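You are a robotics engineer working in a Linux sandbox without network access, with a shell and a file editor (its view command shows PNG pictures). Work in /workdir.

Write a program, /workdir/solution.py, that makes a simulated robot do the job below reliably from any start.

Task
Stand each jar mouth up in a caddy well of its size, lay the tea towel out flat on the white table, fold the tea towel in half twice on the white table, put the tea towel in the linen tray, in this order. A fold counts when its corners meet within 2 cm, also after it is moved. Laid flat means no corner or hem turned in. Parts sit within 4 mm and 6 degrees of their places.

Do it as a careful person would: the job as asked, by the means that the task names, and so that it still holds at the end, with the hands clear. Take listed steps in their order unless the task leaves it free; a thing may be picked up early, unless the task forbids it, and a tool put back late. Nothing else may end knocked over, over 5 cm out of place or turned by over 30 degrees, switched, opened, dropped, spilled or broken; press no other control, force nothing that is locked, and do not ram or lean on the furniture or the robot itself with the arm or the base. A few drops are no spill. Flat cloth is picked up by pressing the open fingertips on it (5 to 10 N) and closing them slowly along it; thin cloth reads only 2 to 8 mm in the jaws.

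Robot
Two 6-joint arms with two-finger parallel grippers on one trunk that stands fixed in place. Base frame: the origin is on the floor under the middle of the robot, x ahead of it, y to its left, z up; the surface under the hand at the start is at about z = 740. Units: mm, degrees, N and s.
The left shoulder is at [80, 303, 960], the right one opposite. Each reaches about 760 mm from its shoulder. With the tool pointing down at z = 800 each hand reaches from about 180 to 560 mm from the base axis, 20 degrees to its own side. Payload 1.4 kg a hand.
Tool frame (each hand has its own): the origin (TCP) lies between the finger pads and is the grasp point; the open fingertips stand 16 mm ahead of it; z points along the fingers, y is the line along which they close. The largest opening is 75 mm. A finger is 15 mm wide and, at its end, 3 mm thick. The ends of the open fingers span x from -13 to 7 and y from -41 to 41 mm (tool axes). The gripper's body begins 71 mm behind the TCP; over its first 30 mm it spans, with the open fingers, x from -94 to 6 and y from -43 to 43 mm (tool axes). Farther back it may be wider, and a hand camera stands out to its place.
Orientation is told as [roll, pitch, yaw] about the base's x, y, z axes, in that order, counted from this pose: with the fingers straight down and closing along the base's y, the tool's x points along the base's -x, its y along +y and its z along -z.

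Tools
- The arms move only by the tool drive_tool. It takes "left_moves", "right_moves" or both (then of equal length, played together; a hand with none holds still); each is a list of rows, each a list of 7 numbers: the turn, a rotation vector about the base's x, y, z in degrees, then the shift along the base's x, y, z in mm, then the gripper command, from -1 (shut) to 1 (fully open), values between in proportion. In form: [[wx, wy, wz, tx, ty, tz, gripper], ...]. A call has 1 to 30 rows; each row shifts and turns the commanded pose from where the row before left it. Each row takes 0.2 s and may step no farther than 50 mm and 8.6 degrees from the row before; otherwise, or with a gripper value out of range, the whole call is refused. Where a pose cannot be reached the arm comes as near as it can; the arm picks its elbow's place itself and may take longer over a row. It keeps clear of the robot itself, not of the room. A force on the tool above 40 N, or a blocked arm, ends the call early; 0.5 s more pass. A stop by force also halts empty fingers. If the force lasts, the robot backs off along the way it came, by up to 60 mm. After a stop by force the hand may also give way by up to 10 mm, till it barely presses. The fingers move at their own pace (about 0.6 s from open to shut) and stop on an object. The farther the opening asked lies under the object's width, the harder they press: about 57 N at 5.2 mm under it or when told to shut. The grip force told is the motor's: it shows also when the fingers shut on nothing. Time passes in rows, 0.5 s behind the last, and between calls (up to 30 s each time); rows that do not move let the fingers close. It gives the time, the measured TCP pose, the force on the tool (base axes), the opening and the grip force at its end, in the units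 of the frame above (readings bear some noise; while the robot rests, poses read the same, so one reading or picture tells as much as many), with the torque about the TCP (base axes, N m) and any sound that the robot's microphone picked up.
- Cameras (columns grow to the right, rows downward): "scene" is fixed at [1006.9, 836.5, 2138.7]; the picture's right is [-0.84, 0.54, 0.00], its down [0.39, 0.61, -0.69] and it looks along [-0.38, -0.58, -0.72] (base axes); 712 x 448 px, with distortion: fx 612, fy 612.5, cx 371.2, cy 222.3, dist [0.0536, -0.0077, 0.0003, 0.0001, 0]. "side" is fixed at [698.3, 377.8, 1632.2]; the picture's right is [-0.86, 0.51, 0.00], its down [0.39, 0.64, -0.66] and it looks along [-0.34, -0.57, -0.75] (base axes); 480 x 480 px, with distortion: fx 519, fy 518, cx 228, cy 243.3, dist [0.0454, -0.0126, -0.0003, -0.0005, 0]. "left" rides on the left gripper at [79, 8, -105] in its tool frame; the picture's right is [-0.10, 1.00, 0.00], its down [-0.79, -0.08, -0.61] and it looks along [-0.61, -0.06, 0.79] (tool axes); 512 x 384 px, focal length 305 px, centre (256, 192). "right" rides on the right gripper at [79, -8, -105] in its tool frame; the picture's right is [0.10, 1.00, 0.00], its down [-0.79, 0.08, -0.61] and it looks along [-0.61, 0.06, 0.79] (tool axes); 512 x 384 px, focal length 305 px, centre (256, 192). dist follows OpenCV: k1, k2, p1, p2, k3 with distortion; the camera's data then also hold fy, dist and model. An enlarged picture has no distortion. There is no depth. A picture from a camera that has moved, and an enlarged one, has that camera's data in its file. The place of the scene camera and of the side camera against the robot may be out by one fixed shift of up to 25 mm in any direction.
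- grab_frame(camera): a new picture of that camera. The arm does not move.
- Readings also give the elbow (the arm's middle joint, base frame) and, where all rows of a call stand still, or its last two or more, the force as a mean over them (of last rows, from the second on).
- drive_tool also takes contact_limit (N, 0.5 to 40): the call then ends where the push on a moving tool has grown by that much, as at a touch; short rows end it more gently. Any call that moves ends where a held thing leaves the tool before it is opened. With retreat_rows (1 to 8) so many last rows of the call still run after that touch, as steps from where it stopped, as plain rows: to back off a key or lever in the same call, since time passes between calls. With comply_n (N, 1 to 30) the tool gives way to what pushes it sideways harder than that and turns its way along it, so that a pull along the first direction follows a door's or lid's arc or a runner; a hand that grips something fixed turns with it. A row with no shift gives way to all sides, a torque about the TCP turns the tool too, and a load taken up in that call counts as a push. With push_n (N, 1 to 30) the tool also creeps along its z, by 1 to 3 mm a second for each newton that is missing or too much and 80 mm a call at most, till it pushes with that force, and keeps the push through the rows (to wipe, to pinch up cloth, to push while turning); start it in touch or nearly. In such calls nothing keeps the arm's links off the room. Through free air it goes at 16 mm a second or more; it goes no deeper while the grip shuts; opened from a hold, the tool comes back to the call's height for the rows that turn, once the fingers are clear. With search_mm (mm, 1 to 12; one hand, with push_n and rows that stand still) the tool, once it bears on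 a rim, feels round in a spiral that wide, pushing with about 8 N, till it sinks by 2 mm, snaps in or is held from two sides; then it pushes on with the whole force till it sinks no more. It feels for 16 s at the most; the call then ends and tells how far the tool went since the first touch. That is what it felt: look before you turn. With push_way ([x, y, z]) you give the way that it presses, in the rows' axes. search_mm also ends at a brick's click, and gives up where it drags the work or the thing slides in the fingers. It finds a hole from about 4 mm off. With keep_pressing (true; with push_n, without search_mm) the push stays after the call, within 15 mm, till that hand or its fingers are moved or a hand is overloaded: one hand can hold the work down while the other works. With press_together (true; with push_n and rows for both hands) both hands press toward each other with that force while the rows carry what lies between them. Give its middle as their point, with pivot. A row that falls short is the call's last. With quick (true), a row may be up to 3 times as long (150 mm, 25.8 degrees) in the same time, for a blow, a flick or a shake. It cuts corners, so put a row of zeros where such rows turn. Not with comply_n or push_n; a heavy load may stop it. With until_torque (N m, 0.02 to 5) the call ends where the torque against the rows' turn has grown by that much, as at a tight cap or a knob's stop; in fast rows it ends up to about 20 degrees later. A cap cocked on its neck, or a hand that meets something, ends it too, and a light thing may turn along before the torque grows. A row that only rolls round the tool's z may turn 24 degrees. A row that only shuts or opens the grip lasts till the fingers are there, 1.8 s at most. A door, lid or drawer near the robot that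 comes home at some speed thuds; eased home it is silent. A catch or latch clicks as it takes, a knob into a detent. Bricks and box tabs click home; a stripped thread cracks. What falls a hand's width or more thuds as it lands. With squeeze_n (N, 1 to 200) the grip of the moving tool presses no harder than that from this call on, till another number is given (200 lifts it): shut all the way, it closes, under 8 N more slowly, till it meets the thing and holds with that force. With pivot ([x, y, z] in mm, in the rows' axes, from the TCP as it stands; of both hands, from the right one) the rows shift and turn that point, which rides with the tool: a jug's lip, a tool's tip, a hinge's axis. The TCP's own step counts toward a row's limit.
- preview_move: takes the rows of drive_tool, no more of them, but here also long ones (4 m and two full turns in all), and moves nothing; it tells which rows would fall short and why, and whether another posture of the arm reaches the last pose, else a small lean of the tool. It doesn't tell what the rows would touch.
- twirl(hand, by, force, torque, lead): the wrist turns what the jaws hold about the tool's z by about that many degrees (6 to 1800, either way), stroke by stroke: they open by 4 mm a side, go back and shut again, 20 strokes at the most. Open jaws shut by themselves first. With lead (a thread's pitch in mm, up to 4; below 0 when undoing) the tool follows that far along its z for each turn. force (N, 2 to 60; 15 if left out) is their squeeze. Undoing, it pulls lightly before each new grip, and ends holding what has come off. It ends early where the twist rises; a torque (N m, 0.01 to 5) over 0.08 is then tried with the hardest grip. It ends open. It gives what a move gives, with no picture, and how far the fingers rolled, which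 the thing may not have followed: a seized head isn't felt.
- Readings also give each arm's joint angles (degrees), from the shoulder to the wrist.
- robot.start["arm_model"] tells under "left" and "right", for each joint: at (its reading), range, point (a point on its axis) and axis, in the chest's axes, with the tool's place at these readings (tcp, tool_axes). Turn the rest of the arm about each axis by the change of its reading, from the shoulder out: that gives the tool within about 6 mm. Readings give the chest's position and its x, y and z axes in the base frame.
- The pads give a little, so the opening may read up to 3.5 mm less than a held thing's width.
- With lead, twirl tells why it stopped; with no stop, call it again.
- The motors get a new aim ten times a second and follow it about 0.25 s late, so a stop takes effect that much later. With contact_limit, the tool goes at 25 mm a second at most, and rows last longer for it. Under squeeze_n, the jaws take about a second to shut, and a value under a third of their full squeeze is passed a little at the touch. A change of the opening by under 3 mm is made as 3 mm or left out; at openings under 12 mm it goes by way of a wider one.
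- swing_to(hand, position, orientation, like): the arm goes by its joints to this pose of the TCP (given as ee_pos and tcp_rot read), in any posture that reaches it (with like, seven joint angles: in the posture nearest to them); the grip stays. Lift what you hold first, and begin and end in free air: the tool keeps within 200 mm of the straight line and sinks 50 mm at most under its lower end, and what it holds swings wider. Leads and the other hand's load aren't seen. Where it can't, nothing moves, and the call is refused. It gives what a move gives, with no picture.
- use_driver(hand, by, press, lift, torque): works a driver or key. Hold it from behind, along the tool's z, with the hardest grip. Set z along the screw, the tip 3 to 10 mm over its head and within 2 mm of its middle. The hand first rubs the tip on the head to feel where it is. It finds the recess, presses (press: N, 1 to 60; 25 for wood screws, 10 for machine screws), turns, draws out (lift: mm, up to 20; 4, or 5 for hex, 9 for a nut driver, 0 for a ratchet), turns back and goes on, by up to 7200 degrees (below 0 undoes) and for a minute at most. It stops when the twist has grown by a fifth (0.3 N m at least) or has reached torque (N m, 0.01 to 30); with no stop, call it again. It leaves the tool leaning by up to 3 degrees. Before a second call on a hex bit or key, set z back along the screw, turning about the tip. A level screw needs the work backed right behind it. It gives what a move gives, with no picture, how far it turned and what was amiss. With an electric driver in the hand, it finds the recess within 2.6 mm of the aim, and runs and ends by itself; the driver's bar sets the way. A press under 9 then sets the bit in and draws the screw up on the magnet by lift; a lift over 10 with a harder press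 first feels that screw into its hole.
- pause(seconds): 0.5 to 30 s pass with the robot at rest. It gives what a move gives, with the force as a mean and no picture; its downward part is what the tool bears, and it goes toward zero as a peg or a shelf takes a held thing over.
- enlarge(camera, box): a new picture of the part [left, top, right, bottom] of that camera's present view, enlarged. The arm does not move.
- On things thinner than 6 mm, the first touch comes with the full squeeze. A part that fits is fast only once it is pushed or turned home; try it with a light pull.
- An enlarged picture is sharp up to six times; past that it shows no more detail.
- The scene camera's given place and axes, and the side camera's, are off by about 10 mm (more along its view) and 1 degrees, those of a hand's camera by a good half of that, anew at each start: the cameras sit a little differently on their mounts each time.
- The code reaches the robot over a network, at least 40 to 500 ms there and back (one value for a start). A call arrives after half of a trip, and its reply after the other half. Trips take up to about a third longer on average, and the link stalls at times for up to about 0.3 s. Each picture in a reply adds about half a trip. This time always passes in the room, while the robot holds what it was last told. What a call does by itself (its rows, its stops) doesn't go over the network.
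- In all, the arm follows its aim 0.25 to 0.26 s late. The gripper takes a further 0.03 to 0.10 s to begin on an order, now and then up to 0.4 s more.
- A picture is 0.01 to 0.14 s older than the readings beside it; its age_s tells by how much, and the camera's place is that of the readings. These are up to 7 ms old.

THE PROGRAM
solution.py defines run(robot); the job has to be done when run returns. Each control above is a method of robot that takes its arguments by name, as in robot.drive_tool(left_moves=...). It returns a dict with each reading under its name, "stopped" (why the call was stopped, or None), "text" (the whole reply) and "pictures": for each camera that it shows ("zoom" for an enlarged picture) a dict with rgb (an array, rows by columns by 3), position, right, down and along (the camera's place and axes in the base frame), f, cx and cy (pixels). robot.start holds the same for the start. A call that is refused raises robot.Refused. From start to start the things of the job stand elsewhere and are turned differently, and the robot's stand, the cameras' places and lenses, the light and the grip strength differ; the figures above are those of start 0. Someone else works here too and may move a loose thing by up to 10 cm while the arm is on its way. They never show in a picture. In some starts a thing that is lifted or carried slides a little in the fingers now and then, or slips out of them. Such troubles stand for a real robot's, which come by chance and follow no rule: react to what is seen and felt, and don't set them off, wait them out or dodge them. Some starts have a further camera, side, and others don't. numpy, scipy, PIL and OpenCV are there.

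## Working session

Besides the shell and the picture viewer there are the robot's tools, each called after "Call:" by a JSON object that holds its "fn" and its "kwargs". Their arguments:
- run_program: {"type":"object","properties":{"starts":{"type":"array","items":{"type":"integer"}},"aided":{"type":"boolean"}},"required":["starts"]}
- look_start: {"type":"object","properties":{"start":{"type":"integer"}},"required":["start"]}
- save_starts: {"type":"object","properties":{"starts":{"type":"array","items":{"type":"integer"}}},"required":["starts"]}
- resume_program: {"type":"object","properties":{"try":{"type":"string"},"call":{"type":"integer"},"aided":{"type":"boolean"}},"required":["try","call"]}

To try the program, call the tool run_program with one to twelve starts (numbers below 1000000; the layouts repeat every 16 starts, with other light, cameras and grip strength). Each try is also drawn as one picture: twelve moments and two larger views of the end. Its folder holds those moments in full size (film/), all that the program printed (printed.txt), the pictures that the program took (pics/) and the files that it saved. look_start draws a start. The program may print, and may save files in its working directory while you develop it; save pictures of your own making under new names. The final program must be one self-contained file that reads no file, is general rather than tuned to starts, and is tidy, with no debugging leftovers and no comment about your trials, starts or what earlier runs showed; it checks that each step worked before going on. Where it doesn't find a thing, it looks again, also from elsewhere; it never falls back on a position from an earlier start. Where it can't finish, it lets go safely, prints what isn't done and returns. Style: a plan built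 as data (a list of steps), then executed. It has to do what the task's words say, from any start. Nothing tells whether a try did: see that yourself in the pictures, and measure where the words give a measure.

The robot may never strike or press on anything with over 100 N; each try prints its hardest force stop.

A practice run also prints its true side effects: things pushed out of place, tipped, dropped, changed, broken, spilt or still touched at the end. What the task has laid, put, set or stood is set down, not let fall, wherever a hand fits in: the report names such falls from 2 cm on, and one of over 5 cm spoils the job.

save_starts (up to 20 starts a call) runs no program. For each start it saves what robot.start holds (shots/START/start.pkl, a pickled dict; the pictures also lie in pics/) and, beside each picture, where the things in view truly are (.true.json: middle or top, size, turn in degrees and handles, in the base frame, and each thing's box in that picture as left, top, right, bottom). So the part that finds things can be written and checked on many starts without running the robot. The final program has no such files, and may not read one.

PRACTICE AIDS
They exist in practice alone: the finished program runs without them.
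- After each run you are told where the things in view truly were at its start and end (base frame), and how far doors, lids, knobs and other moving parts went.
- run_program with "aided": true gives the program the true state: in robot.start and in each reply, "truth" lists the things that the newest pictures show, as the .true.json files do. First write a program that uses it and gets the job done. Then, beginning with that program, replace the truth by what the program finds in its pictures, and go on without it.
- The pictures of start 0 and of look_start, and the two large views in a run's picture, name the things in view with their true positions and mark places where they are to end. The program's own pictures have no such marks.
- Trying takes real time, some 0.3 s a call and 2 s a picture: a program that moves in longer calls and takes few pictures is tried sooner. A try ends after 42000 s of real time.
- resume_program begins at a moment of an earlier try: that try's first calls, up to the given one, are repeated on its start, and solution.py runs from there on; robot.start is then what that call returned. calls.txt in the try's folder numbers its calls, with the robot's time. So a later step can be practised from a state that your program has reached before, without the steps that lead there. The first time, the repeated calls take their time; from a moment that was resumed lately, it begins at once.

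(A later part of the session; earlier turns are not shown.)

```bash
cd /workdir; cat src/74*.py src/80*.py
```

```text
# -------------------------------------------------------------- spreading, folding and putting away

GRIP_ALONG, GRIP_INWARD, CREASE_ROLL, SLIDE_LAG = 31.0, 13.0, 3.0, 7 * DEG


def reach_cost(room, arm, points):
    """Roughly how awkward it is for a hand to work at some points."""
    radius = norm((points - arm.base)[..., :2])
    free = [room.free_space(at_height(points, z)) - needed for z, needed in ((TABLE_Z + 50, 25), (TRUNK_BOTTOM + 25, 35))]
    return 3 * np.exp(-np.min([*free, (625 - radius) / 3, (radius - 190) / 2], axis=0).clip(min=-200) / 15)


def working_cost(room, arms, points, hook=None):
    """Roughly how awkward it is for one or two hands to work at their points at the same time."""
    cost = sum(reach_cost(room, arm, spots) for arm, spots in zip(arms, points))
    if len(arms) == 2:
        forearms = ([(spots + share * (arm.base - spots))[..., :2] for share in (0, 0.22, 0.45)]
                    for arm, spots in zip(arms, points))
        cost += 3 * np.exp((140 - np.min([norm(a - b) for a, b in itertools.product(*forearms)], axis=0)) / 35)
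        line, middle = points[0] - points[1], (points[0] + points[1]) / 2
        best_line = np.pi / 2 - 0.7 * bearing(middle)
        if hook is not None:
            best_line += 30 * DEG * arms[hook].side
            cost += 3 * np.exp((60 - room.free_space(middle + 265 * unit(points[hook] - middle) + 110 * UP)) / 15)
        cost += (wrap(bearing(line) - best_line, np.pi) * 600 / (norm(line) + 1)) ** 2
    return cost


def towing_cost(room, edges, ways):
    """How far from straight the way into the tray is for an edge of the towel that faces some way."""
    ahead = at_height(room.tray.middle - edges, 0.0)
    bends = wrap(bearing(ahead) - bearing(ways)), wrap(bearing(ahead) - bearing(room.tray.axes[:, 1]), np.pi)
    return 8 * np.square(bends).sum(axis=0) + norm(ahead) / 300


def best_places(room, outline, facing, cost_of, count=5):
    """Poses (cost, middle, axes) for a shape on the table: clear of all else, and little turned.

    The outline is given in the shape's own axes, which now have the heading `facing`. `cost_of`
    is handed a function that places such points in all poses, and gives the further cost of each.
    """
    middles, axes = table_points(room.table, 20), turn_about(2, np.arange(0, 360, 10) * DEG)
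    middles = middles[room.open_table(middles) > 70]

    def placed(points):
        return middles[:, None, None] + at_height(points, 0.0) @ np.swapaxes(axes, 1, 2)

    costs = 3 * np.exp((12 - room.open_table(placed(outline)).min(axis=-1)) / 15)
    costs += 1.5 * wrap(bearing(axes[..., 0]) - facing) ** 2 + cost_of(placed)
    for _ in range(count if len(middles) else 0):
        spot, turn = np.unravel_index(costs.argmin(), costs.shape)
        yield costs[spot, turn], middles[spot], axes[turn]
        costs[np.outer(norm(middles - middles[spot]) < 50, axes[:, :, 0] @ axes[turn, :, 0] > 0.9)] = np.inf


def laying_track(start, end, way, hang, kind):
    """Lifts cloth that hangs this far clear of the table, halts there, then trails it down taut along `way`."""
    heights = [hang + 20, hang - 6, *kind.drop + (hang - kind.drop) * np.array([0.78, 0.45, 0.04, 0])]
    descent = end - np.outer([1, 0.94, 0.6, 0.32, 0.1, 0], (hang + kind.drag) * way) + np.outer(heights, UP)
    rise = np.array([[0, 0], [0.02, 0.12], [0.22, 0.45], [0.58, 0.8], [1, 1]])
    return np.vstack([start + (descent[0] - start) * rise[:, [0, 0, 1]], descent])


def round_shoulder(arm, track):
    """The track with its rise bent round an arm's shoulder, and the angle by which the arm swivels."""
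    ends, track = at_height(track[[0, TOP]] - arm.base, 0.0), track.copy()
    swivels, radii = (np.interp([0.28, 0.62], (0, 1), values) for values in (bearing(ends), norm(ends)))
    track[2:TOP] = at_height(arm.base + heading(swivels) * np.maximum(radii, 390)[:, None], track[2:TOP, 2] + 30)
    return track, np.diff(bearing(ends))[0]


def laying_pulls(arms, grips, outwards, along, track, way, span=None):
    """The pulls that take a held line along a track and turn it across `way`, and a cost for crossed arms."""
    track, swivel = round_shoulder(arms[0], track) if len(arms) == 1 else (track, 0.0)
    places, turn = (grips - grips.mean(axis=0)) @ along, swivel + wrap(bearing(left_of(way)) - bearing(along) - swivel)
    parted = places * span / np.ptp(places) if span else places
    turns, is_past_top = np.interp(np.arange(len(track)), [1, TOP], [0, turn]), np.arange(len(track)) > TOP
    line = heading(bearing(along) + turns)
    pulls = [Pull(arm, track + line * np.where(is_past_top, late, early)[:, None], bearing(outward) + turns,
                  (12 if span else 28) * way + 6 * np.sign(late) * line[-1] + 11 * UP)
             for arm, outward, early, late in zip(arms, outwards, places, parted)]
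    return pulls, np.exp(5 * (line @ unit(arms[0].base - arms[-1].base)).max())


def lays(station, grips, outwards, along, size, kind, span=None, hook=None):
    """Ways to pinch the towel at some points, lift it and lay it on the table with the held line leading.

    The cloth comes to lie left of that line, which runs `along`, and is expected to have this size,
    along the line and across it. With a `span`, two hands pull it taut and part by that much at most.
    """
    room, front, options = station.room, size[1] / 2, []
    is_fold = kind in (FIRST_FOLD_PINCH, SECOND_FOLD_PINCH)
    hang = np.hypot(size[1], size[0] / 2 * (len(grips) == 1)) - (18 if is_fold else GRIP_INWARD)
    ahead, behind = max(0.3 * kind.drag, 0), max(0.7 * kind.drag, -60)
    outline = rectangle_outline((front + (ahead + behind) / 2, size[0] / 2), 0, 40, None, 0).points + [(ahead - behind) / 2, 0, 0]

    def cost_of(arms, placed):
        stops = np.array([front, -front, front - hang - kind.drag])
        sides = np.linspace(-0.5, 0.5, len(arms)) * (span or np.ptp(grips @ along))
        cost = working_cost(room, arms, [placed([(x, y) for x in stops]) for y in sides], hook).sum(axis=-1)
        ends = placed([(front - 15, 0), (15 - front, 0)])
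        if kind is SECOND_FOLD_PINCH:
            cost += towing_cost(room, ends[..., 0, :], ends[..., 0, :] - ends[..., 1, :])
        elif kind is not FIRST_FOLD_PINCH and (size[0] > size[1] or len(arms) == 1):
            cost += 2 * working_cost(room, station.arms, [ends, ends[..., ::-1, :]]).min(axis=-1)
        return cost

    for arms in itertools.permutations(station.arms, len(grips)):
        for placing, middle, axes in best_places(room, outline, bearing(along) - np.pi / 2, partial(cost_of, arms)):
            way = axes[:, 0]
            track = laying_track(grips.mean(axis=0), middle + (front - 18) * way, way, hang, kind)
            pulls, crossing = laying_pulls(arms, grips, outwards, along, track, way, span)
            options.append((working_cost(room, arms, grips, hook) + placing + crossing, pulls, kind, bool(span)))
    return options


def corner_grip(towel, end, along, inward):
    """Where to pinch the corner from which a hem runs `along`."""
    x, y = np.array([along, inward]) @ (towel.points - end).T
    across = y[(abs(x - GRIP_ALONG) < 8) & (y > -25)].min(initial=25) + GRIP_INWARD
    return end + across * inward + along * (x[(abs(y - across) < 6) & (x > -25)].min(initial=25) + GRIP_ALONG)


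def hem_spreads(station, towel, start, end, kind):
    along = unit(end - start)
    grips = np.array([corner_grip(towel, point, way * along, left_of(along)) for point, way in ((start, 1), (end, -1))])
    size = (TOWEL_LENGTH, TOWEL_WIDTH) if norm(end - start) > TOWEL_WIDTH + 15 else (TOWEL_WIDTH, TOWEL_LENGTH)
    return lays(station, grips, (-along, along), unit(grips[1] - grips[0]), size, kind, size[0] - 2 * GRIP_ALONG + 25)


def tip_spreads(station, towel, tips, kind):
    """Ways to stretch the towel between two of its tips or, by one tip, to bring it within reach of both hands."""
    outwards = np.array([unit(tip - towel.points[norm(towel.points - tip) < 70].mean(axis=0)) for tip in tips])
    grips = tips - (GRIP_ALONG + 5) * outwards
    if len(tips) == 1:
        return lays(station, grips, outwards, left_of(outwards[0]), (TOWEL_WIDTH / 2, TOWEL_LENGTH), kind)
    return [option for order in ([0, 1], [1, 0]) for option in lays(
        station, grips[order], outwards[order], unit(grips[order[1]] - grips[order[0]]),
        (TOWEL_LENGTH + 50, TOWEL_WIDTH), kind, TOWEL_LENGTH + 45)]


def spreads(station, towel, held, peeling=False):
    """Lists of ways to open the towel, the most promising first; none takes it just where it was last held."""
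    def is_new(*points):
        return any(norm(held - point).min(initial=1e3) > 75 for point in points)

    for drag, hem in itertools.product((CORNER_PINCH.drag, 20, -70), sorted(towel.hems(), key=lambda hem: hem.flaw)):
        if hem.alignment > 0.28 and 220 < norm(hem.end - hem.start) < 1.05 * TOWEL_LENGTH and is_new(hem.start, hem.end):
            yield hem_spreads(station, towel, hem.start, hem.end, replace(PEELING_PINCH if peeling else CORNER_PINCH, drag=drag))
    pairs = sorted(itertools.combinations(towel.tips(), 2), key=lambda pair: -norm(pair[0] - pair[1]))
    for tips in [pair for pair in pairs if is_new(*pair)][:3] + [[tip] for tip in towel.tips()]:
        yield tip_spreads(station, towel, np.array(tips), PEELING_PINCH if peeling else TIP_PINCH)


def folds(station, towel, kind):
    """Ways to halve the towel's length: lifted by its middle line and pulled taut, it hangs and lies down folded."""
    options, sides = [], side_lengths(towel.corners)
    for side in np.argsort(sides)[:2]:
        first, second, third, fourth = np.roll(towel.corners, -side, axis=0)
        start, end = (first + fourth) / 2, (second + third) / 2
        along = unit(end - start)
        grips = np.array([start + 18 * along, end - 18 * along]) + CREASE_ROLL * left_of(along)
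        options += lays(station, grips, [left_of(along)] * 2, along, (sides[side], sides[side - 1] / 2), kind, sides[side] - 36 + 22)
    return options


def slides(station, towel, open_side=None):
    """Ways to slide and turn the towel to where both hands can take it by the line that halves its length."""
    room, options, sides = station.room, [], np.roll(towel.corners, -1, axis=0) - towel.corners
    middle, facing, shares = towel.corners.mean(axis=0), bearing(max(sides, key=norm)), np.linspace(0, 1, 6)
    half = np.array([norm(sides).max(), norm(sides).min()]) / 2
    outline = rectangle_outline(half, 0, 40, None, 0).points

    def cost_of(placed):
        ends = placed([(0, half[1] - 18), (0, 18 - half[1])])
        hook = None if open_side is None else int(open_side @ left_of(heading(facing)) < 0)
        return 4 * np.min([working_cost(room, arms, np.moveaxis(ends, -2, 0), hook)
                           for arms in itertools.permutations(station.arms)], axis=0)

    for placing, goal, axes in best_places(room, outline, facing, cost_of, 10):
        turn = wrap(bearing(axes[:, 0]) - facing)
        turns, middles = shares * (turn + np.clip(turn, -SLIDE_LAG, SLIDE_LAG)), middle + np.outer(shares, goal - middle)
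        swept = middles[:, None] + outline @ np.swapaxes(turn_about(2, facing + turns), 1, 2)
        placing += 3 * np.exp(-room.open_table(swept).min() / 10)
        for angle in np.arange(0, 360, 15) * DEG:
            radius = ((half - 25) / (abs(heading(angle - facing)[:2]) + 1e-6)).min()
            spokes = heading(angle + turns) * (radius + 5 * (shares > 0))[:, None]
            tracks = [middles + spokes, middles - spokes]
            pulls = [Pull(arm, track, bearing(spokes[0]) + np.pi / 2 + 0.5 * (turns + turns.mean()), 10 * UP)
                     for arm, track in zip(station.arms, tracks)]
            crossing = np.exp(-5 * unit(spokes)[:, 1].min())
            options.append((placing + crossing + working_cost(room, station.arms, tracks).max(), pulls, RESTING_TOUCH))
    return sorted(options, key=lambda option: option[0])[:60]


def stowings(station, towel, closed_side):
    """Ways to tow the folded towel over the rim into the tray, by the middle of the crease on one side."""
    room, options = station.room, []
    middles = (towel.corners + np.roll(towel.corners, -1, axis=0)) / 2
    edge = middles[(unit(middles - towel.middle) @ closed_side).argmax()]
    outward, half = unit(edge - middles.mean(axis=0)), norm(edge - middles.mean(axis=0))
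    grip = edge - GRIP_ALONG * outward + (room.tray.outside(edge) < 0) * (TRAY_FLOOR - TABLE_Z) * UP
    shares, heights = [0, 0.04, 0.11, 0.27, 0.46, 0.64, 0.79, 0.91, 1], [0, 12, 30, 47, 47, 46, 40, 30, TOWING_PINCH.drop]
    for arm, quarter in itertools.product(station.arms, range(4)):
        way = heading(room.tray.place[2] + quarter * np.pi / 2)
        end = at_height(room.tray.middle, TRAY_FLOOR) + (half - GRIP_ALONG + 10) * way
        curve = CubicHermiteSpline([0, 1], [grip, end], norm(end - grip) * np.array([outward, way]))
        turn = wrap(bearing(way) - bearing(outward))
        headings = bearing(outward) + np.interp(shares, [0.05, 0.7], [0, turn])
        pull = Pull(arm, curve(shares) + np.outer(heights, UP), headings, 5 * way + 10 * UP)
        cost = reach_cost(room, arm, pull.track[[0, -1]]).sum() + 8 * turn ** 2 + 4 * (quarter % 2 == 0)
        options.append((cost, [pull], TOWING_PINCH))
    return options


@dataclass
class Shape:
    """The least and the greatest short and long sides of an oblong, and how ragged it may be."""
    least: tuple
    most: tuple
    raggedness: float

    def fits(self, towel):
        return (towel.sides > self.least).all() and (towel.sides < self.most).all() and towel.raggedness < self.raggedness


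FLAT = Shape((299, 377), (325, 404), 16)
HALVED = Shape((175, 295), (203, 325), 18)
QUARTERED = Shape((125, 165), (175, 215), 22)


class TowelWork:
    """The steps with the towel. After each haul it is looked at anew."""

    def __init__(self, station):
        self.station, self.held, self.leading_side = station, np.zeros((0, 3)), None

    @cached_property
    def towel(self):
        return see_towel(self.station, self.station.room.towel)

    def haul(self, choices):
        """Carries out the best haul from the first list of ways that has a feasible one."""
        station, towel = self.station, self.towel
        haul = next(filter(None, (best_haul(station, options) for options in choices)), None)
        del self.towel
        if not haul:
            raise Trouble("the tea towel is out of reach")
        self.held, station.room.towel = np.zeros((0, 3)), table_points(station.room.table)[:, :2]
        try:
            haul.run(towel)
        except Trouble:
            station.let_go()
            return
        self.held = at_height([pull.track[-1] for pull in haul.pulls], TABLE_Z)
        self.leading_side = unit(at_height(sum(pull.sweep for pull in haul.pulls), 0.0))
        near = np.vstack([np.linspace(pull.track[TOP + 2:], haul.pulls[0].track[TOP + 2:], 6) for pull in haul.pulls])
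        station.room.towel = surroundings(near, 45)[:, :2]

    def spread(self):
        best_area = self.towel.area if len(self.held) else 0.0
        for _ in range(10):
            if FLAT.fits(self.towel):
                return
            peeling = self.towel.area < min(1.05 * best_area, 0.7 * TOWEL_AREA)
            best_area = 0.0 if peeling else self.towel.area
            self.haul(spreads(self.station, self.towel, self.held, peeling))
        if not FLAT.fits(self.towel):
            raise Trouble("the tea towel does not come to lie flat")

    def fold(self, kind, before, after):
        """Folds the towel; where it lies too awkwardly for that, it is laid out anew first."""
        station = self.station
        for _ in range(4):
            if before.fits(self.towel):
                self.haul(itertools.chain([folds(station, self.towel, kind)], spreads(station, self.towel, self.held)))
        if not after.fits(self.towel):
            raise Trouble("the corners of the fold do not meet")

    def stow(self):
        station, room = self.station, self.station.room
        for _ in range(4):
            locate_tray(station, station.overlook(station.arms, room.tray.middle + square_steps(240, 60)))
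            self.haul([stowings(station, self.towel, self.leading_side)])
            locate_tray(station, self.towel.views)
            if not QUARTERED.fits(self.towel):
                raise Trouble("the folds have come apart")
            if room.tray.outside(self.towel.outline).max() < 0:
                return
        raise Trouble("the tea towel does not lie within the tray")


# ---------------------------------------------------------------------------------------- the plan

@dataclass
class Step:
    """A part of the job. If it fails and has tries left, the work goes on `back` steps before it."""
    aim: str
    action: Callable
    tries: int = 1
    back: int = 0


def make_plan(station):
    towel = TowelWork(station)
    return [
        Step("find the things on the table", partial(survey, station), tries=3),
        Step("stand the jars in the caddy", partial(stand_jars, station)),
        Step("lay the tea towel out flat", towel.spread, tries=2),
        Step("fold the tea towel in half", partial(towel.fold, FIRST_FOLD_PINCH, FLAT, HALVED), tries=4, back=1),
        Step("fold the tea towel in half again", partial(towel.fold, SECOND_FOLD_PINCH, HALVED, QUARTERED), tries=3, back=2),
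        Step("put the tea towel in the linen tray", towel.stow, tries=3, back=3),
        Step("take the hands clear", station.park, tries=2),
    ]


def run(robot):
    station = Station(robot)
    plan, done = make_plan(station), 0
    while done < len(plan):
        step = plan[done]
        try:
            step.action()
            done += 1
        except (Trouble, ValueError, IndexError, cv2.error) as trouble:
            step.tries -= 1
            with suppress(Trouble):
                station.let_go()
                station.park()
            if not step.tries:
                print(f"Not done: {'; '.join(step.aim for step in plan[done:-1] or plan[-1:])} ({trouble}).")
                return
            done -= step.back
```

```bash
cd /workdir; cat dev/kit.py dev/kit2.py dev/kit3.py dev/x_r.py dev/x_full.py dev/r.sh dev/smoke.sh
```

```text
FILM=[]
def film(st,around,cams,label='',name='film1.png',cols=5):
    for c in cams:
        v=st.look(st.cameras[c.strip('!')]) if c.endswith('!') else st.look(st.cameras[c],around)
        im=np.zeros((234,312,3),np.uint8)
        if v:
            x=v.rgb[0:255,86:426] if c.endswith('!') else v.rgb; x=(255*(v.rgb[85:220,166:346]/255.)**.65).astype(np.uint8) if c.endswith('!!') else x; k=min(312/x.shape[1],234/x.shape[0]); x=cv2.resize(x,None,fx=k,fy=k,interpolation=cv2.INTER_AREA if k<1 else cv2.INTER_CUBIC)[:234,:312]; im[:x.shape[0],:x.shape[1]]=x[...,::-1]
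        cv2.putText(im,f'{label} {c}',(3,14),0,.5,(0,0,220),1); FILM.append(im)
    r=FILM+[0*FILM[0]]*(-len(FILM)%cols); cv2.imwrite(name,np.vstack([np.hstack(r[i:i+cols]) for i in range(0,len(r),cols)]))
def tell(st,label,*a):
    c=towel_truth(st,SPY); d=norm(c[:,None]-c); say(label,*a,(c-[0,0,740]).round().astype(int).tolist(),[int(d[i,j]) for i,j in ((0,1),(3,2),(0,3),(1,2),(0,2),(1,3))],SPY.known['tea towel'].get('lies_open'),SPY.known['tea towel'].get('top_z'),[(a.width,a.grip_force) for a in st.arms]); return c
def close(h,force,ramp=(1,.8,.6,.4,0,0),arms=None):
    arms=arms or list(h.paths); h.press(arms,force); aims={}; say('pressed',[(a.tip.round(),a.force.round()) for a in arms])
    for p in h.pulls:
        a=p.arm; line=at_height(a.pose[1][:,1],0.0); inward=-h.kind.lead*line*(line@heading(p.outward[0]))
        aims[a]=a.aim+np.outer(np.minimum(1,.3+1.2*(1-np.array(ramp))),a.shift_tip(a.joints,inward)-a.joints)
    h.rig.send({a:aims[a] for a in arms},h.kind.opening*np.array(ramp))
def probe(st,arm,spot,outward,kind,force,label,ramp=(1,.8,.6,.4,0,0),lift=40):
    track=spot+np.outer([0,lift/2,lift,10],UP); h=Haul(st,[Pull(arm,track,np.full(4,outward),10*UP)],kind); say(label,'cost',round(h.cost,1))
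    arm.opening=kind.opening; st.travel(arm,h.paths[arm][0],rest=2); other=st.rig.other(arm).name; around=surroundings(spot,70,40)
    close(h,force,ramp); tell(st,'closed',arm.tip.round()); film(st,around,[arm.name+'!',other],label+' shut')
    try: h.rig.follow({arm:h.paths[arm][SUBSTEPS+2:3*SUBSTEPS+1]},.3,rest=2)
    except Slip: say('SLIP')
    tell(st,'lifted',arm.tip.round()); film(st,around,[arm.name+'!',other,'scene'],label+' up')
    return h
SLOW=np.append(np.linspace(1,.33,8),[0,0])
def do(st,h,force,label,ramp=SLOW,cam='scene'):
    say(label,'cost',round(h.cost,1),round(min(h.mutual_gap,999))); me=h.pulls[0].arm.name+'!'
    st.park(*[a for a in st.arms if a not in h.paths] or [h.pulls[1].arm])
    for a,p in h.paths.items(): a.opening=h.kind.opening; st.travel(a,p[0],rest=2)
    mid=lambda k:np.mean([p.track[k] for p in h.pulls],0)
    close(h,force,ramp); tell(st,'closed',[(p.arm.tip-p.track[0]).round() for p in h.pulls]); film(st,surroundings(mid(0),130),[cam],label+' shut')
    top=(TOP+1)*SUBSTEPS; h.advance(SUBSTEPS+2,top); tell(st,'top'); film(st,surroundings(at_height(mid(TOP),TABLE_Z),100,170),[cam],'top')
    h.advance(top,-2*SUBSTEPS-1); h.rig.settle({a:p[-2*SUBSTEPS-1] for a,p in h.paths.items()},within=6,tries=1); tell(st,'laid'); end=surroundings(at_height(mid(-3),TABLE_Z),125); film(st,end,[cam],'laid')
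    h.release(); c=tell(st,'released'); film(st,end,[me,cam],'free'); return c
def long_track(start,end,way,height,run,drop):
    top=end-run*way+height*UP; rise=np.array([[0.02,0.12],[0.22,0.45],[0.58,0.8],[1,1],[1,1]])
    d=np.array([[.75*run,.8*height],[.5*run,.57*height],[.28*run,.35*height],[25,drop+14],[0,drop]])
    return np.vstack([start,start+(top-start)*rise[:,[0,0,1]],end+d@[-way,UP]])
def to_tray(st,R,crease,way,force=8,high=48,inset=30):
    kind=Pinch(54,27,6,4,16); spot=crease-inset*way
    w=heading(st.room.tray.place[2]+np.pi/2); w*=np.sign(w@way); end=at_height(st.room.tray.middle,TRAY_FLOOR)+(80-inset)*w
    pre=at_height(end,TABLE_Z)-100*w; k=np.array([0,.05,.15,.4,.7,1])[:,None]
    track=np.vstack([spot+k*(pre-spot)+np.outer([0,12,30,high,high,high],UP),end+np.array([[60,high-8],[25,30],[0,kind.drop]])@[-w,UP]])
    h=Haul(st,[Pull(R,track,np.interp(np.arange(len(track)),[1,5],[0,wrap(bearing(w)-bearing(way))])+bearing(way),5*w+10*UP)],kind); do(st,h,force,'tray')
def corners(st): return at_height(towel_truth(st,SPY),TABLE_Z)
def go(st,h):
    assert h.cost<1e3,h.cost
    st.park(*[a for a in st.arms if a not in h.paths] or [h.pulls[1].arm])
    for a,p in h.paths.items(): a.opening=h.kind.opening; st.travel(a,p[0],rest=2)
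def drag(st,moves,force=2.5,opening=20):
    """moves: {arm:(spot,shift)}"""
    kind=Pinch(opening,0,0.3,8,0); rig=st.rig
    h=Haul(st,[Pull(a,s+np.outer([0,.5,1],d),np.full(3,np.pi/2),10*UP) for a,(s,d) in moves.items()],kind); go(st,h)
    h.press(list(moves),force); goals={a:a.tip+d for a,(s,d) in moves.items()}; tell(st,'pressed',[a.force.round() for a in moves])
    for k in range(7):
        errs={a:at_height(g-a.tip,0.) for a,g in goals.items()}; say('  left',[e[:2].round(1) for e in errs.values()],[round(a.tip[2]-740,1) for a in errs],[a.force[2] for a in errs])
        aims={}
        for a,e in errs.items():
            if norm(e)>1.8:
                dq=a.shift_tip(a.joints,e)-a.joints; aims[a]=a.aim+np.outer([.4,.8,1,1],dq)
        if not aims or k==6: break
        rig.send(aims)
    rig.follow({a:[a.shift_tip(a.joints,z*UP) for z in (15,40,70)] for a in moves},speed=.4); tell(st,'dragged',[(d[:2]).round() for s,d in moves.values()])
def closeups(st,points,label):
    for p in points:
        a=st.arms[int(p[1]<0)]; vs=st.overlook([a],at_height(p,TABLE_Z)+square_steps(50,50),enlarged=True)
        for v in vs:
            im=np.zeros((234,312,3),np.uint8); k=min(312/v.rgb.shape[1],234/v.rgb.shape[0]); x=cv2.resize(v.rgb,None,fx=k,fy=k,interpolation=cv2.INTER_AREA)[:234,:312]; im[:x.shape[0],:x.shape[1]]=x[...,::-1]; cv2.putText(im,label,(3,14),0,.5,(0,0,220),1); FILM.append(im)
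    film(st,None,[])
def arc_track(start,end,rise,drop):
    t=np.array([0,12,35,62,90,118,142,163,180])*DEG
    return start+np.outer((1-np.cos(t))/2,end-start)+np.outer(rise*np.sin(t)+drop*t/np.pi,UP)
def over(st,h,label,cam='scene'):
    say(label,'cost',round(h.cost,1),round(min(h.mutual_gap,999))); me=h.pulls[0].arm.name+'!'
    idle=[a for a in st.arms if a not in h.paths]
    if idle: st.park(*idle)
    go(st,h); mid=lambda k:np.mean([p.track[k] for p in h.pulls],0); box=surroundings([mid(0),at_height(mid(-1),TABLE_Z)],90,70)
    h.pinch(); tell(st,'closed',[(p.arm.tip-p.track[0]).round() for p in h.pulls]); film(st,surroundings(mid(0),100),[me,cam],label+' shut')
    top=5*SUBSTEPS; h.advance(SUBSTEPS+2,top); tell(st,'top'); film(st,box,[me,cam],'top')
    h.advance(top,7*SUBSTEPS); film(st,box,[me,cam],'down')
    h.advance(7*SUBSTEPS,-2*SUBSTEPS-1); h.rig.settle({a:p[-2*SUBSTEPS-1] for a,p in h.paths.items()},within=2,tries=2); tell(st,'laid',[(p.arm.tip-p.track[-1]).round() for p in h.pulls]); film(st,box,[me,cam],'laid')
    h.release(); tell(st,'released'); film(st,box,[me,cam],'free')
def first_fold(st,roll=14,force=7):
    globals()['CREASE_ROLL']=roll; FIRST_FOLD_PINCH.force=force
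    tw=see_towel(st,st.room.towel); c0=corners(st); h=best_haul(st,folds(st,tw,FIRST_FOLD_PINCH)); say(show_haul(h))
    go(st,h); h.pinch(); tell(st,'pinched',[(p.arm.tip-p.track[0]).round() for p in h.pulls]); h.carry(); h.release(); tell(st,'fold1')
    way=unit(at_height(sum(p.sweep for p in h.pulls),0.)); return [int(k) for k in np.argsort(c0@way)[:2]],way
def align(st,tops,way,short=4):
    c=corners(st); mid=c.mean(0); moves={}
    for k in tops: moves[st.arms[int(c[k,1]<mid[1])]]=(c[k]+25*way+25*unit(mid-c[k]),c[k^1]+short*way-c[k])
    drag(st,moves)
def cants(st): return [(a.name[0],round(a.pose[1][2,1]/DEG,1),(a.tip-[0,0,740]).round(1),a.force.round(),a.width,a.grip_force) for a in st.arms if a.tip[2]<770]
def second_fold(st,way,shares,kind):
    c=corners(st); a,b=(c[0]+c[1])/2,(c[2]+c[3])/2; m=(a+b)/2; options=[]; u=left_of(unit(b-a)); u*=np.sign(u@way)
    for s in (1,-1):
        g=m+np.outer(shares[::s],u); options+=lays(st,g,[left_of(s*u)]*len(g),s*u,(190,155),kind)
    h=best_haul(st,options,5); say(show_haul(h)); return h
def show_run(st,h,label,cam='scene',pinch=None):
    mes=[p.arm.name+'!' for p in h.pulls]; mid=lambda k:np.mean([p.track[k] for p in h.pulls],0)
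    idle=[a for a in st.arms if a not in h.paths]
    if idle: st.park(*idle)
    go(st,h); h.press(list(h.paths),h.kind.force); say('pressed',cants(st)); (pinch or h.gather)(list(h.paths)); tell(st,'closed',cants(st)); film(st,surroundings(mid(0),130),mes,label+' shut')
    top=(TOP+1)*SUBSTEPS; h.advance(SUBSTEPS+2,top); h.stretching and h.stretch(top,top+SUBSTEPS); tell(st,'top'); film(st,surroundings(at_height(mid(TOP),TABLE_Z),100,170),['scene','side'],'top')
    h.advance(top+SUBSTEPS,top+2*SUBSTEPS+2); tell(st,'touch'); film(st,surroundings(at_height(mid(TOP+2),TABLE_Z),120,120),['side'],'touch')
    h.advance(top+2*SUBSTEPS+2,-2*SUBSTEPS-1); h.rig.settle({a:p[-2*SUBSTEPS-1] for a,p in h.paths.items()},within=6,tries=1); tell(st,'laid'); end=surroundings(at_height(mid(-3),TABLE_Z),125)
    h.release(); c=tell(st,'released'); film(st,end,mes+[cam],'free'); return c
def twist(st,mid,turn,shift=(0,0,0),force=6,opening=75):
    kind=Pinch(opening,0,12,8,0); k=np.linspace(0,1,5)
    h=best_haul(st,[(0,[Pull(a,mid+np.outer(k,shift),o+k*turn,10*UP)],kind) for a in st.arms for o in np.arange(4)*np.pi/4],8); say('twist',show_haul(h))
    a=h.pulls[0].arm; st.park(st.rig.other(a)); go(st,h); h.press([a],force); p=h.paths[a]
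    st.rig.follow({a:p[SUBSTEPS:-2*SUBSTEPS]},.5,press=force,rest=2,sliding=True); tell(st,'twisted',cants(st))
    st.rig.follow({a:p[-2*SUBSTEPS:]},.4); film(st,surroundings(mid,220),['scene','side'],'twisted')
def quad(P):
    import types; P=at_height(np.array(P),TABLE_Z)
    return types.SimpleNamespace(corners=P if np.cross(P[1]-P[0],P[2]-P[1])[2]>0 else P[::-1])
def true_halved(st):
    c=corners(st); a,b=(c[0]+c[1])/2,(c[2]+c[3])/2; u=left_of(unit(b-a)); m=truth_map(st,SPY)(SPY.known['tea towel']['centre']); u*=np.sign(u@(m-a))
    return quad([a,b,b+190*u,a+190*u])
def fold1(st):
    globals()['CREASE_ROLL']=2.5; FIRST_FOLD_PINCH.force=7
    h=best_haul(st,folds(st,quad(corners(st)),FIRST_FOLD_PINCH)); say(show_haul(h))
    go(st,h); h.pinch(); tell(st,'pinched',[(p.arm.tip-p.track[0]).round() for p in h.pulls]); h.carry(); h.release(); tell(st,'fold1')
def slide(st,tw):
    h=best_haul(st,slides(st,tw)); say('slide',show_haul(h)); h.approach=lambda t:go(st,h); h.run(None); tell(st,'slid',[(p.arm.tip-p.track[-1]).round() for p in h.pulls])
    film(st,surroundings(np.mean([p.track[-1] for p in h.pulls],0),220),['scene'],'slid')
OVER2=Pinch(64,32,12,2.5,15,force=6,cant=7*DEG,bulk=3)
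def overs(st,tw,kind,opn,s=48,insets=(24,16),short=20,comb=30,up=12):
    sides=side_lengths(tw.corners); out=[]
    for side in np.argsort(sides)[:2]:
        a,b,c,d=np.roll(tw.corners,-side,axis=0); along=unit(b-a); u=left_of(along); o=int(along@opn>0); i,j=insets[::1 if o else -1]
        starts=np.array([a+i*along,b-j*along])+s*u; ends=np.array([d+i*along,c-j*along])-(s+short)*u
        for arms in itertools.permutations(st.arms):
            pulls=[Pull(arm,arc_track(p,q,.36*norm(q-p),kind.drop)+np.outer(np.arange(9)>TOP,8*sg*along),np.full(9,bearing(-u)),comb*u+up*UP) for arm,p,q,sg in zip(arms,starts,ends,(-1,1))]
            pulls[o].goal=ends[o]; pulls[o].sweep=85*u-4*UP
            out.append((working_cost(st.room,arms,[p.track[[0,-1]] for p in pulls]).sum()+np.exp(5*along@unit(arms[0].base-arms[1].base)),pulls[::-1 if o else 1],kind,True))
    return out
def local(c,way): return ((c-c.mean(0))@np.array([way,left_of(way),UP]).T).round().astype(int).tolist()
def over_run(st,h,label=''):
    rig=st.rig; arms=list(h.paths); O,C=arms; mid=lambda k:np.mean([p.track[k] for p in h.pulls],0); both=[a.name+'!' for a in arms]; way=unit(at_height(h.pulls[0].sweep,0.)); box=surroundings([mid(0),at_height(mid(-1),TABLE_Z)],150,70)
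    c=corners(st); far=np.argsort(c@way)[2:]; far0=c[far].mean(0)
    go(st,h); h.press(arms,h.kind.force); miss=at_height(O.tip-O.tip_at(h.paths[O][SUBSTEPS]),0.); say('pressed',[(round(float(a.pose[1][2,1]/DEG),1),(a.tip-a.tip_at(h.paths[a][SUBSTEPS])).round(1)) for a in arms]); h.gather(arms); tell(st,'closed',[(p.arm.tip-p.track[0]).round() for p in h.pulls]); film(st,box,both,label+' shut')
    last=-2*SUBSTEPS-1; top=(TOP+1)*SUBSTEPS; h.advance(2*SUBSTEPS,top,.4); h.stretch(top,top+SUBSTEPS); tell(st,'top',round(h.span(SUBSTEPS)),round(norm(O.tip-C.tip)))
    look=top+2*SUBSTEPS; h.advance(top+SUBSTEPS,look,.4); moved=corners(st)[far].mean(0)-far0; film(st,box,both[:1],'look')
    shift=at_height(h.pulls[0].goal+moved+miss-2*way*(miss@way)-O.tip_at(h.paths[O][last]),0.); say('moved',moved.round(),'shift',shift.round())
    for a in arms: h.paths[a][look:]=h.shifted(a,slice(look,None),shift)
    h.advance(look,last,.3); rig.settle({O:h.paths[O][last]},within=2.5,tries=2); tell(st,'laid',[(a.tip-a.tip_at(p[last])).round() for a,p in h.paths.items()]); film(st,box,both[:1],'laid')
    rig.set_jaws(dict.fromkeys(arms,24.)); tell(st,'open'); film(st,box,both[:1],'open')
    rig.follow({a:p[-2*SUBSTEPS:] for a,p in h.paths.items()},speed=.3); c=tell(st,'released'); say('way/side',local(c,way)); film(st,box,both+['scene','side'],'free')
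def slide_to(st,tw):
    h=best_haul(st,slides(st,tw)); say('slide',show_haul(h)); h.approach=lambda t:go(st,h); h.run(None); tell(st,'slid')
def open_side(st):
    c=corners(st); return unit(c.mean(0)-true_halved(st).corners.mean(0))
def experiment(robot):
    st=restore(robot,'/workdir/runs/026_start1/t325.pk'); L,R=st.arms
    f=FIRST_FOLD_PINCH; f.opening,f.drop=42,13
    fold1(st); slide_to(st,true_halved(st))
    h=best_haul(st,overs(st,true_halved(st),OVER2,open_side(st))); say(show_haul(h))
    over_run(st,h,'F2')
LENIENT,MAX_HAULS=True,10
class Enough(Exception): pass
def corner_gaps(c):
    d=norm(c[:,None]-c); return [int(d[i,j]) for i,j in ((0,1),(3,2),(0,3),(1,2),(0,2),(1,3))]
def instrument(robot,st):
    aided=bool(robot.truth)
    if aided: trace_jars(robot,st); film_hauls(robot,st)
    def seen(tw,*a,**k):
        c=towel_truth(st,robot) if aided else None; tw.tag='t%03d'%robot.n; draw_towel(st,tw,tw.tag+'.png',c); q=tw.corners; st.last_towel=tw
        r=(tw.tag,'area %.2f seen %.2f rag %.0f'%(tw.area/TOWEL_AREA,tw.share_seen,tw.raggedness),'sides',side_lengths(q).round())
        if aided: r+=('true',corner_gaps(c),(c[:,2]-740).round(),'err',norm(q[:,None,:2]-c[:,:2]).min(0).round(),robot.known['tea towel'].get('lies_open'))
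        save(st,tw.tag); return r
    trace('see_towel',seen)
    trace('run',lambda r,*a:...,Haul)
    moved=Towel.has_moved; alarm=[False]
    def has_moved(tw,view):
        cloth,bare=cloth_and_bare(tw.room,tw.grid,view); r=moved(tw,view)
        n=int((bare&cv2.erode(tw.mask,disc(11))).sum()),int((cloth&(1-cv2.dilate(tw.mask,disc(14)))&cv2.dilate(tw.mask,disc(40))).sum())
        if r or n[0]>20: say('has_moved',r,n)
        if r: r=alarm[0]=not alarm[0]
        return r
    Towel.has_moved=has_moved
    old=TowelWork.haul; count=[0]
    def haul(self,choices):
        count[0]+=1
        if count[0]>MAX_HAULS: raise Enough()
        return old(self,choices)
    TowelWork.haul=haul
    trace('best_haul',lambda h,*a:h and (show_haul(h),[k for k,v in globals().items() if v is h.kind]))
def experiment(robot):
    plain=make_plan
    def traced_plan(st):
        instrument(robot,st); plan=plain(st)
        for k,step in enumerate(plan):
            def action(f=step.action,step=step,k=k):
                say('STEP',step.aim)
                try: f()
                except Trouble as e: say('STEP FAILED',e); raise
                except Enough: raise
                except Exception: print(traceback.format_exc()); raise
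                save(st,'step%d'%k)
            step.action=action
        return plan
    globals()['make_plan']=traced_plan
    if LENIENT:
        FLAT.raggedness=18
        HALVED.least,HALVED.most,HALVED.raggedness=(170,285),(215,335),25
        QUARTERED.least,QUARTERED.most,QUARTERED.raggedness=(110,140),(200,240),40
    try: real_run(robot)
    except Enough: say('ENOUGH')
#!/bin/bash
cd /workdir; date; d=$(ls -dt runs/*/ | head -1); echo $d; cat $d/out.txt | dev/c.sh | cut -c1-220; cp $d/film1.png view/a.png
#!/bin/bash
cd /workdir; cp dev/x_r.py dev/x_smoke2.py; cat >> dev/x_smoke2.py <<F
_k=[0]
def corners(st): return at_height([[660,150],[270,176],[245,-127],[640,-163]],740.)
def true_halved(st):
    _k[0]+=1
    return quad([[392,170],[393,-142],[583,-142],[582,170]] if _k[0]==1 else [450,40]+np.array([[-155,95],[-155,-95],[155,-95],[155,95]])@turn_about(2,${A:-140}*DEG)[:2,:2].T)
F
python3 build.py x_smoke2.py; timeout 500 python3 dev/fake.py 1 runs/026_start1/t325.pk 2>&1 | tail -5; cat /tmp/fake_start1/out.txt | grep -v "^\[.*\[\[" | tail -${1:-8} | cut -c1-200;  python3 build.py x_r.py
```

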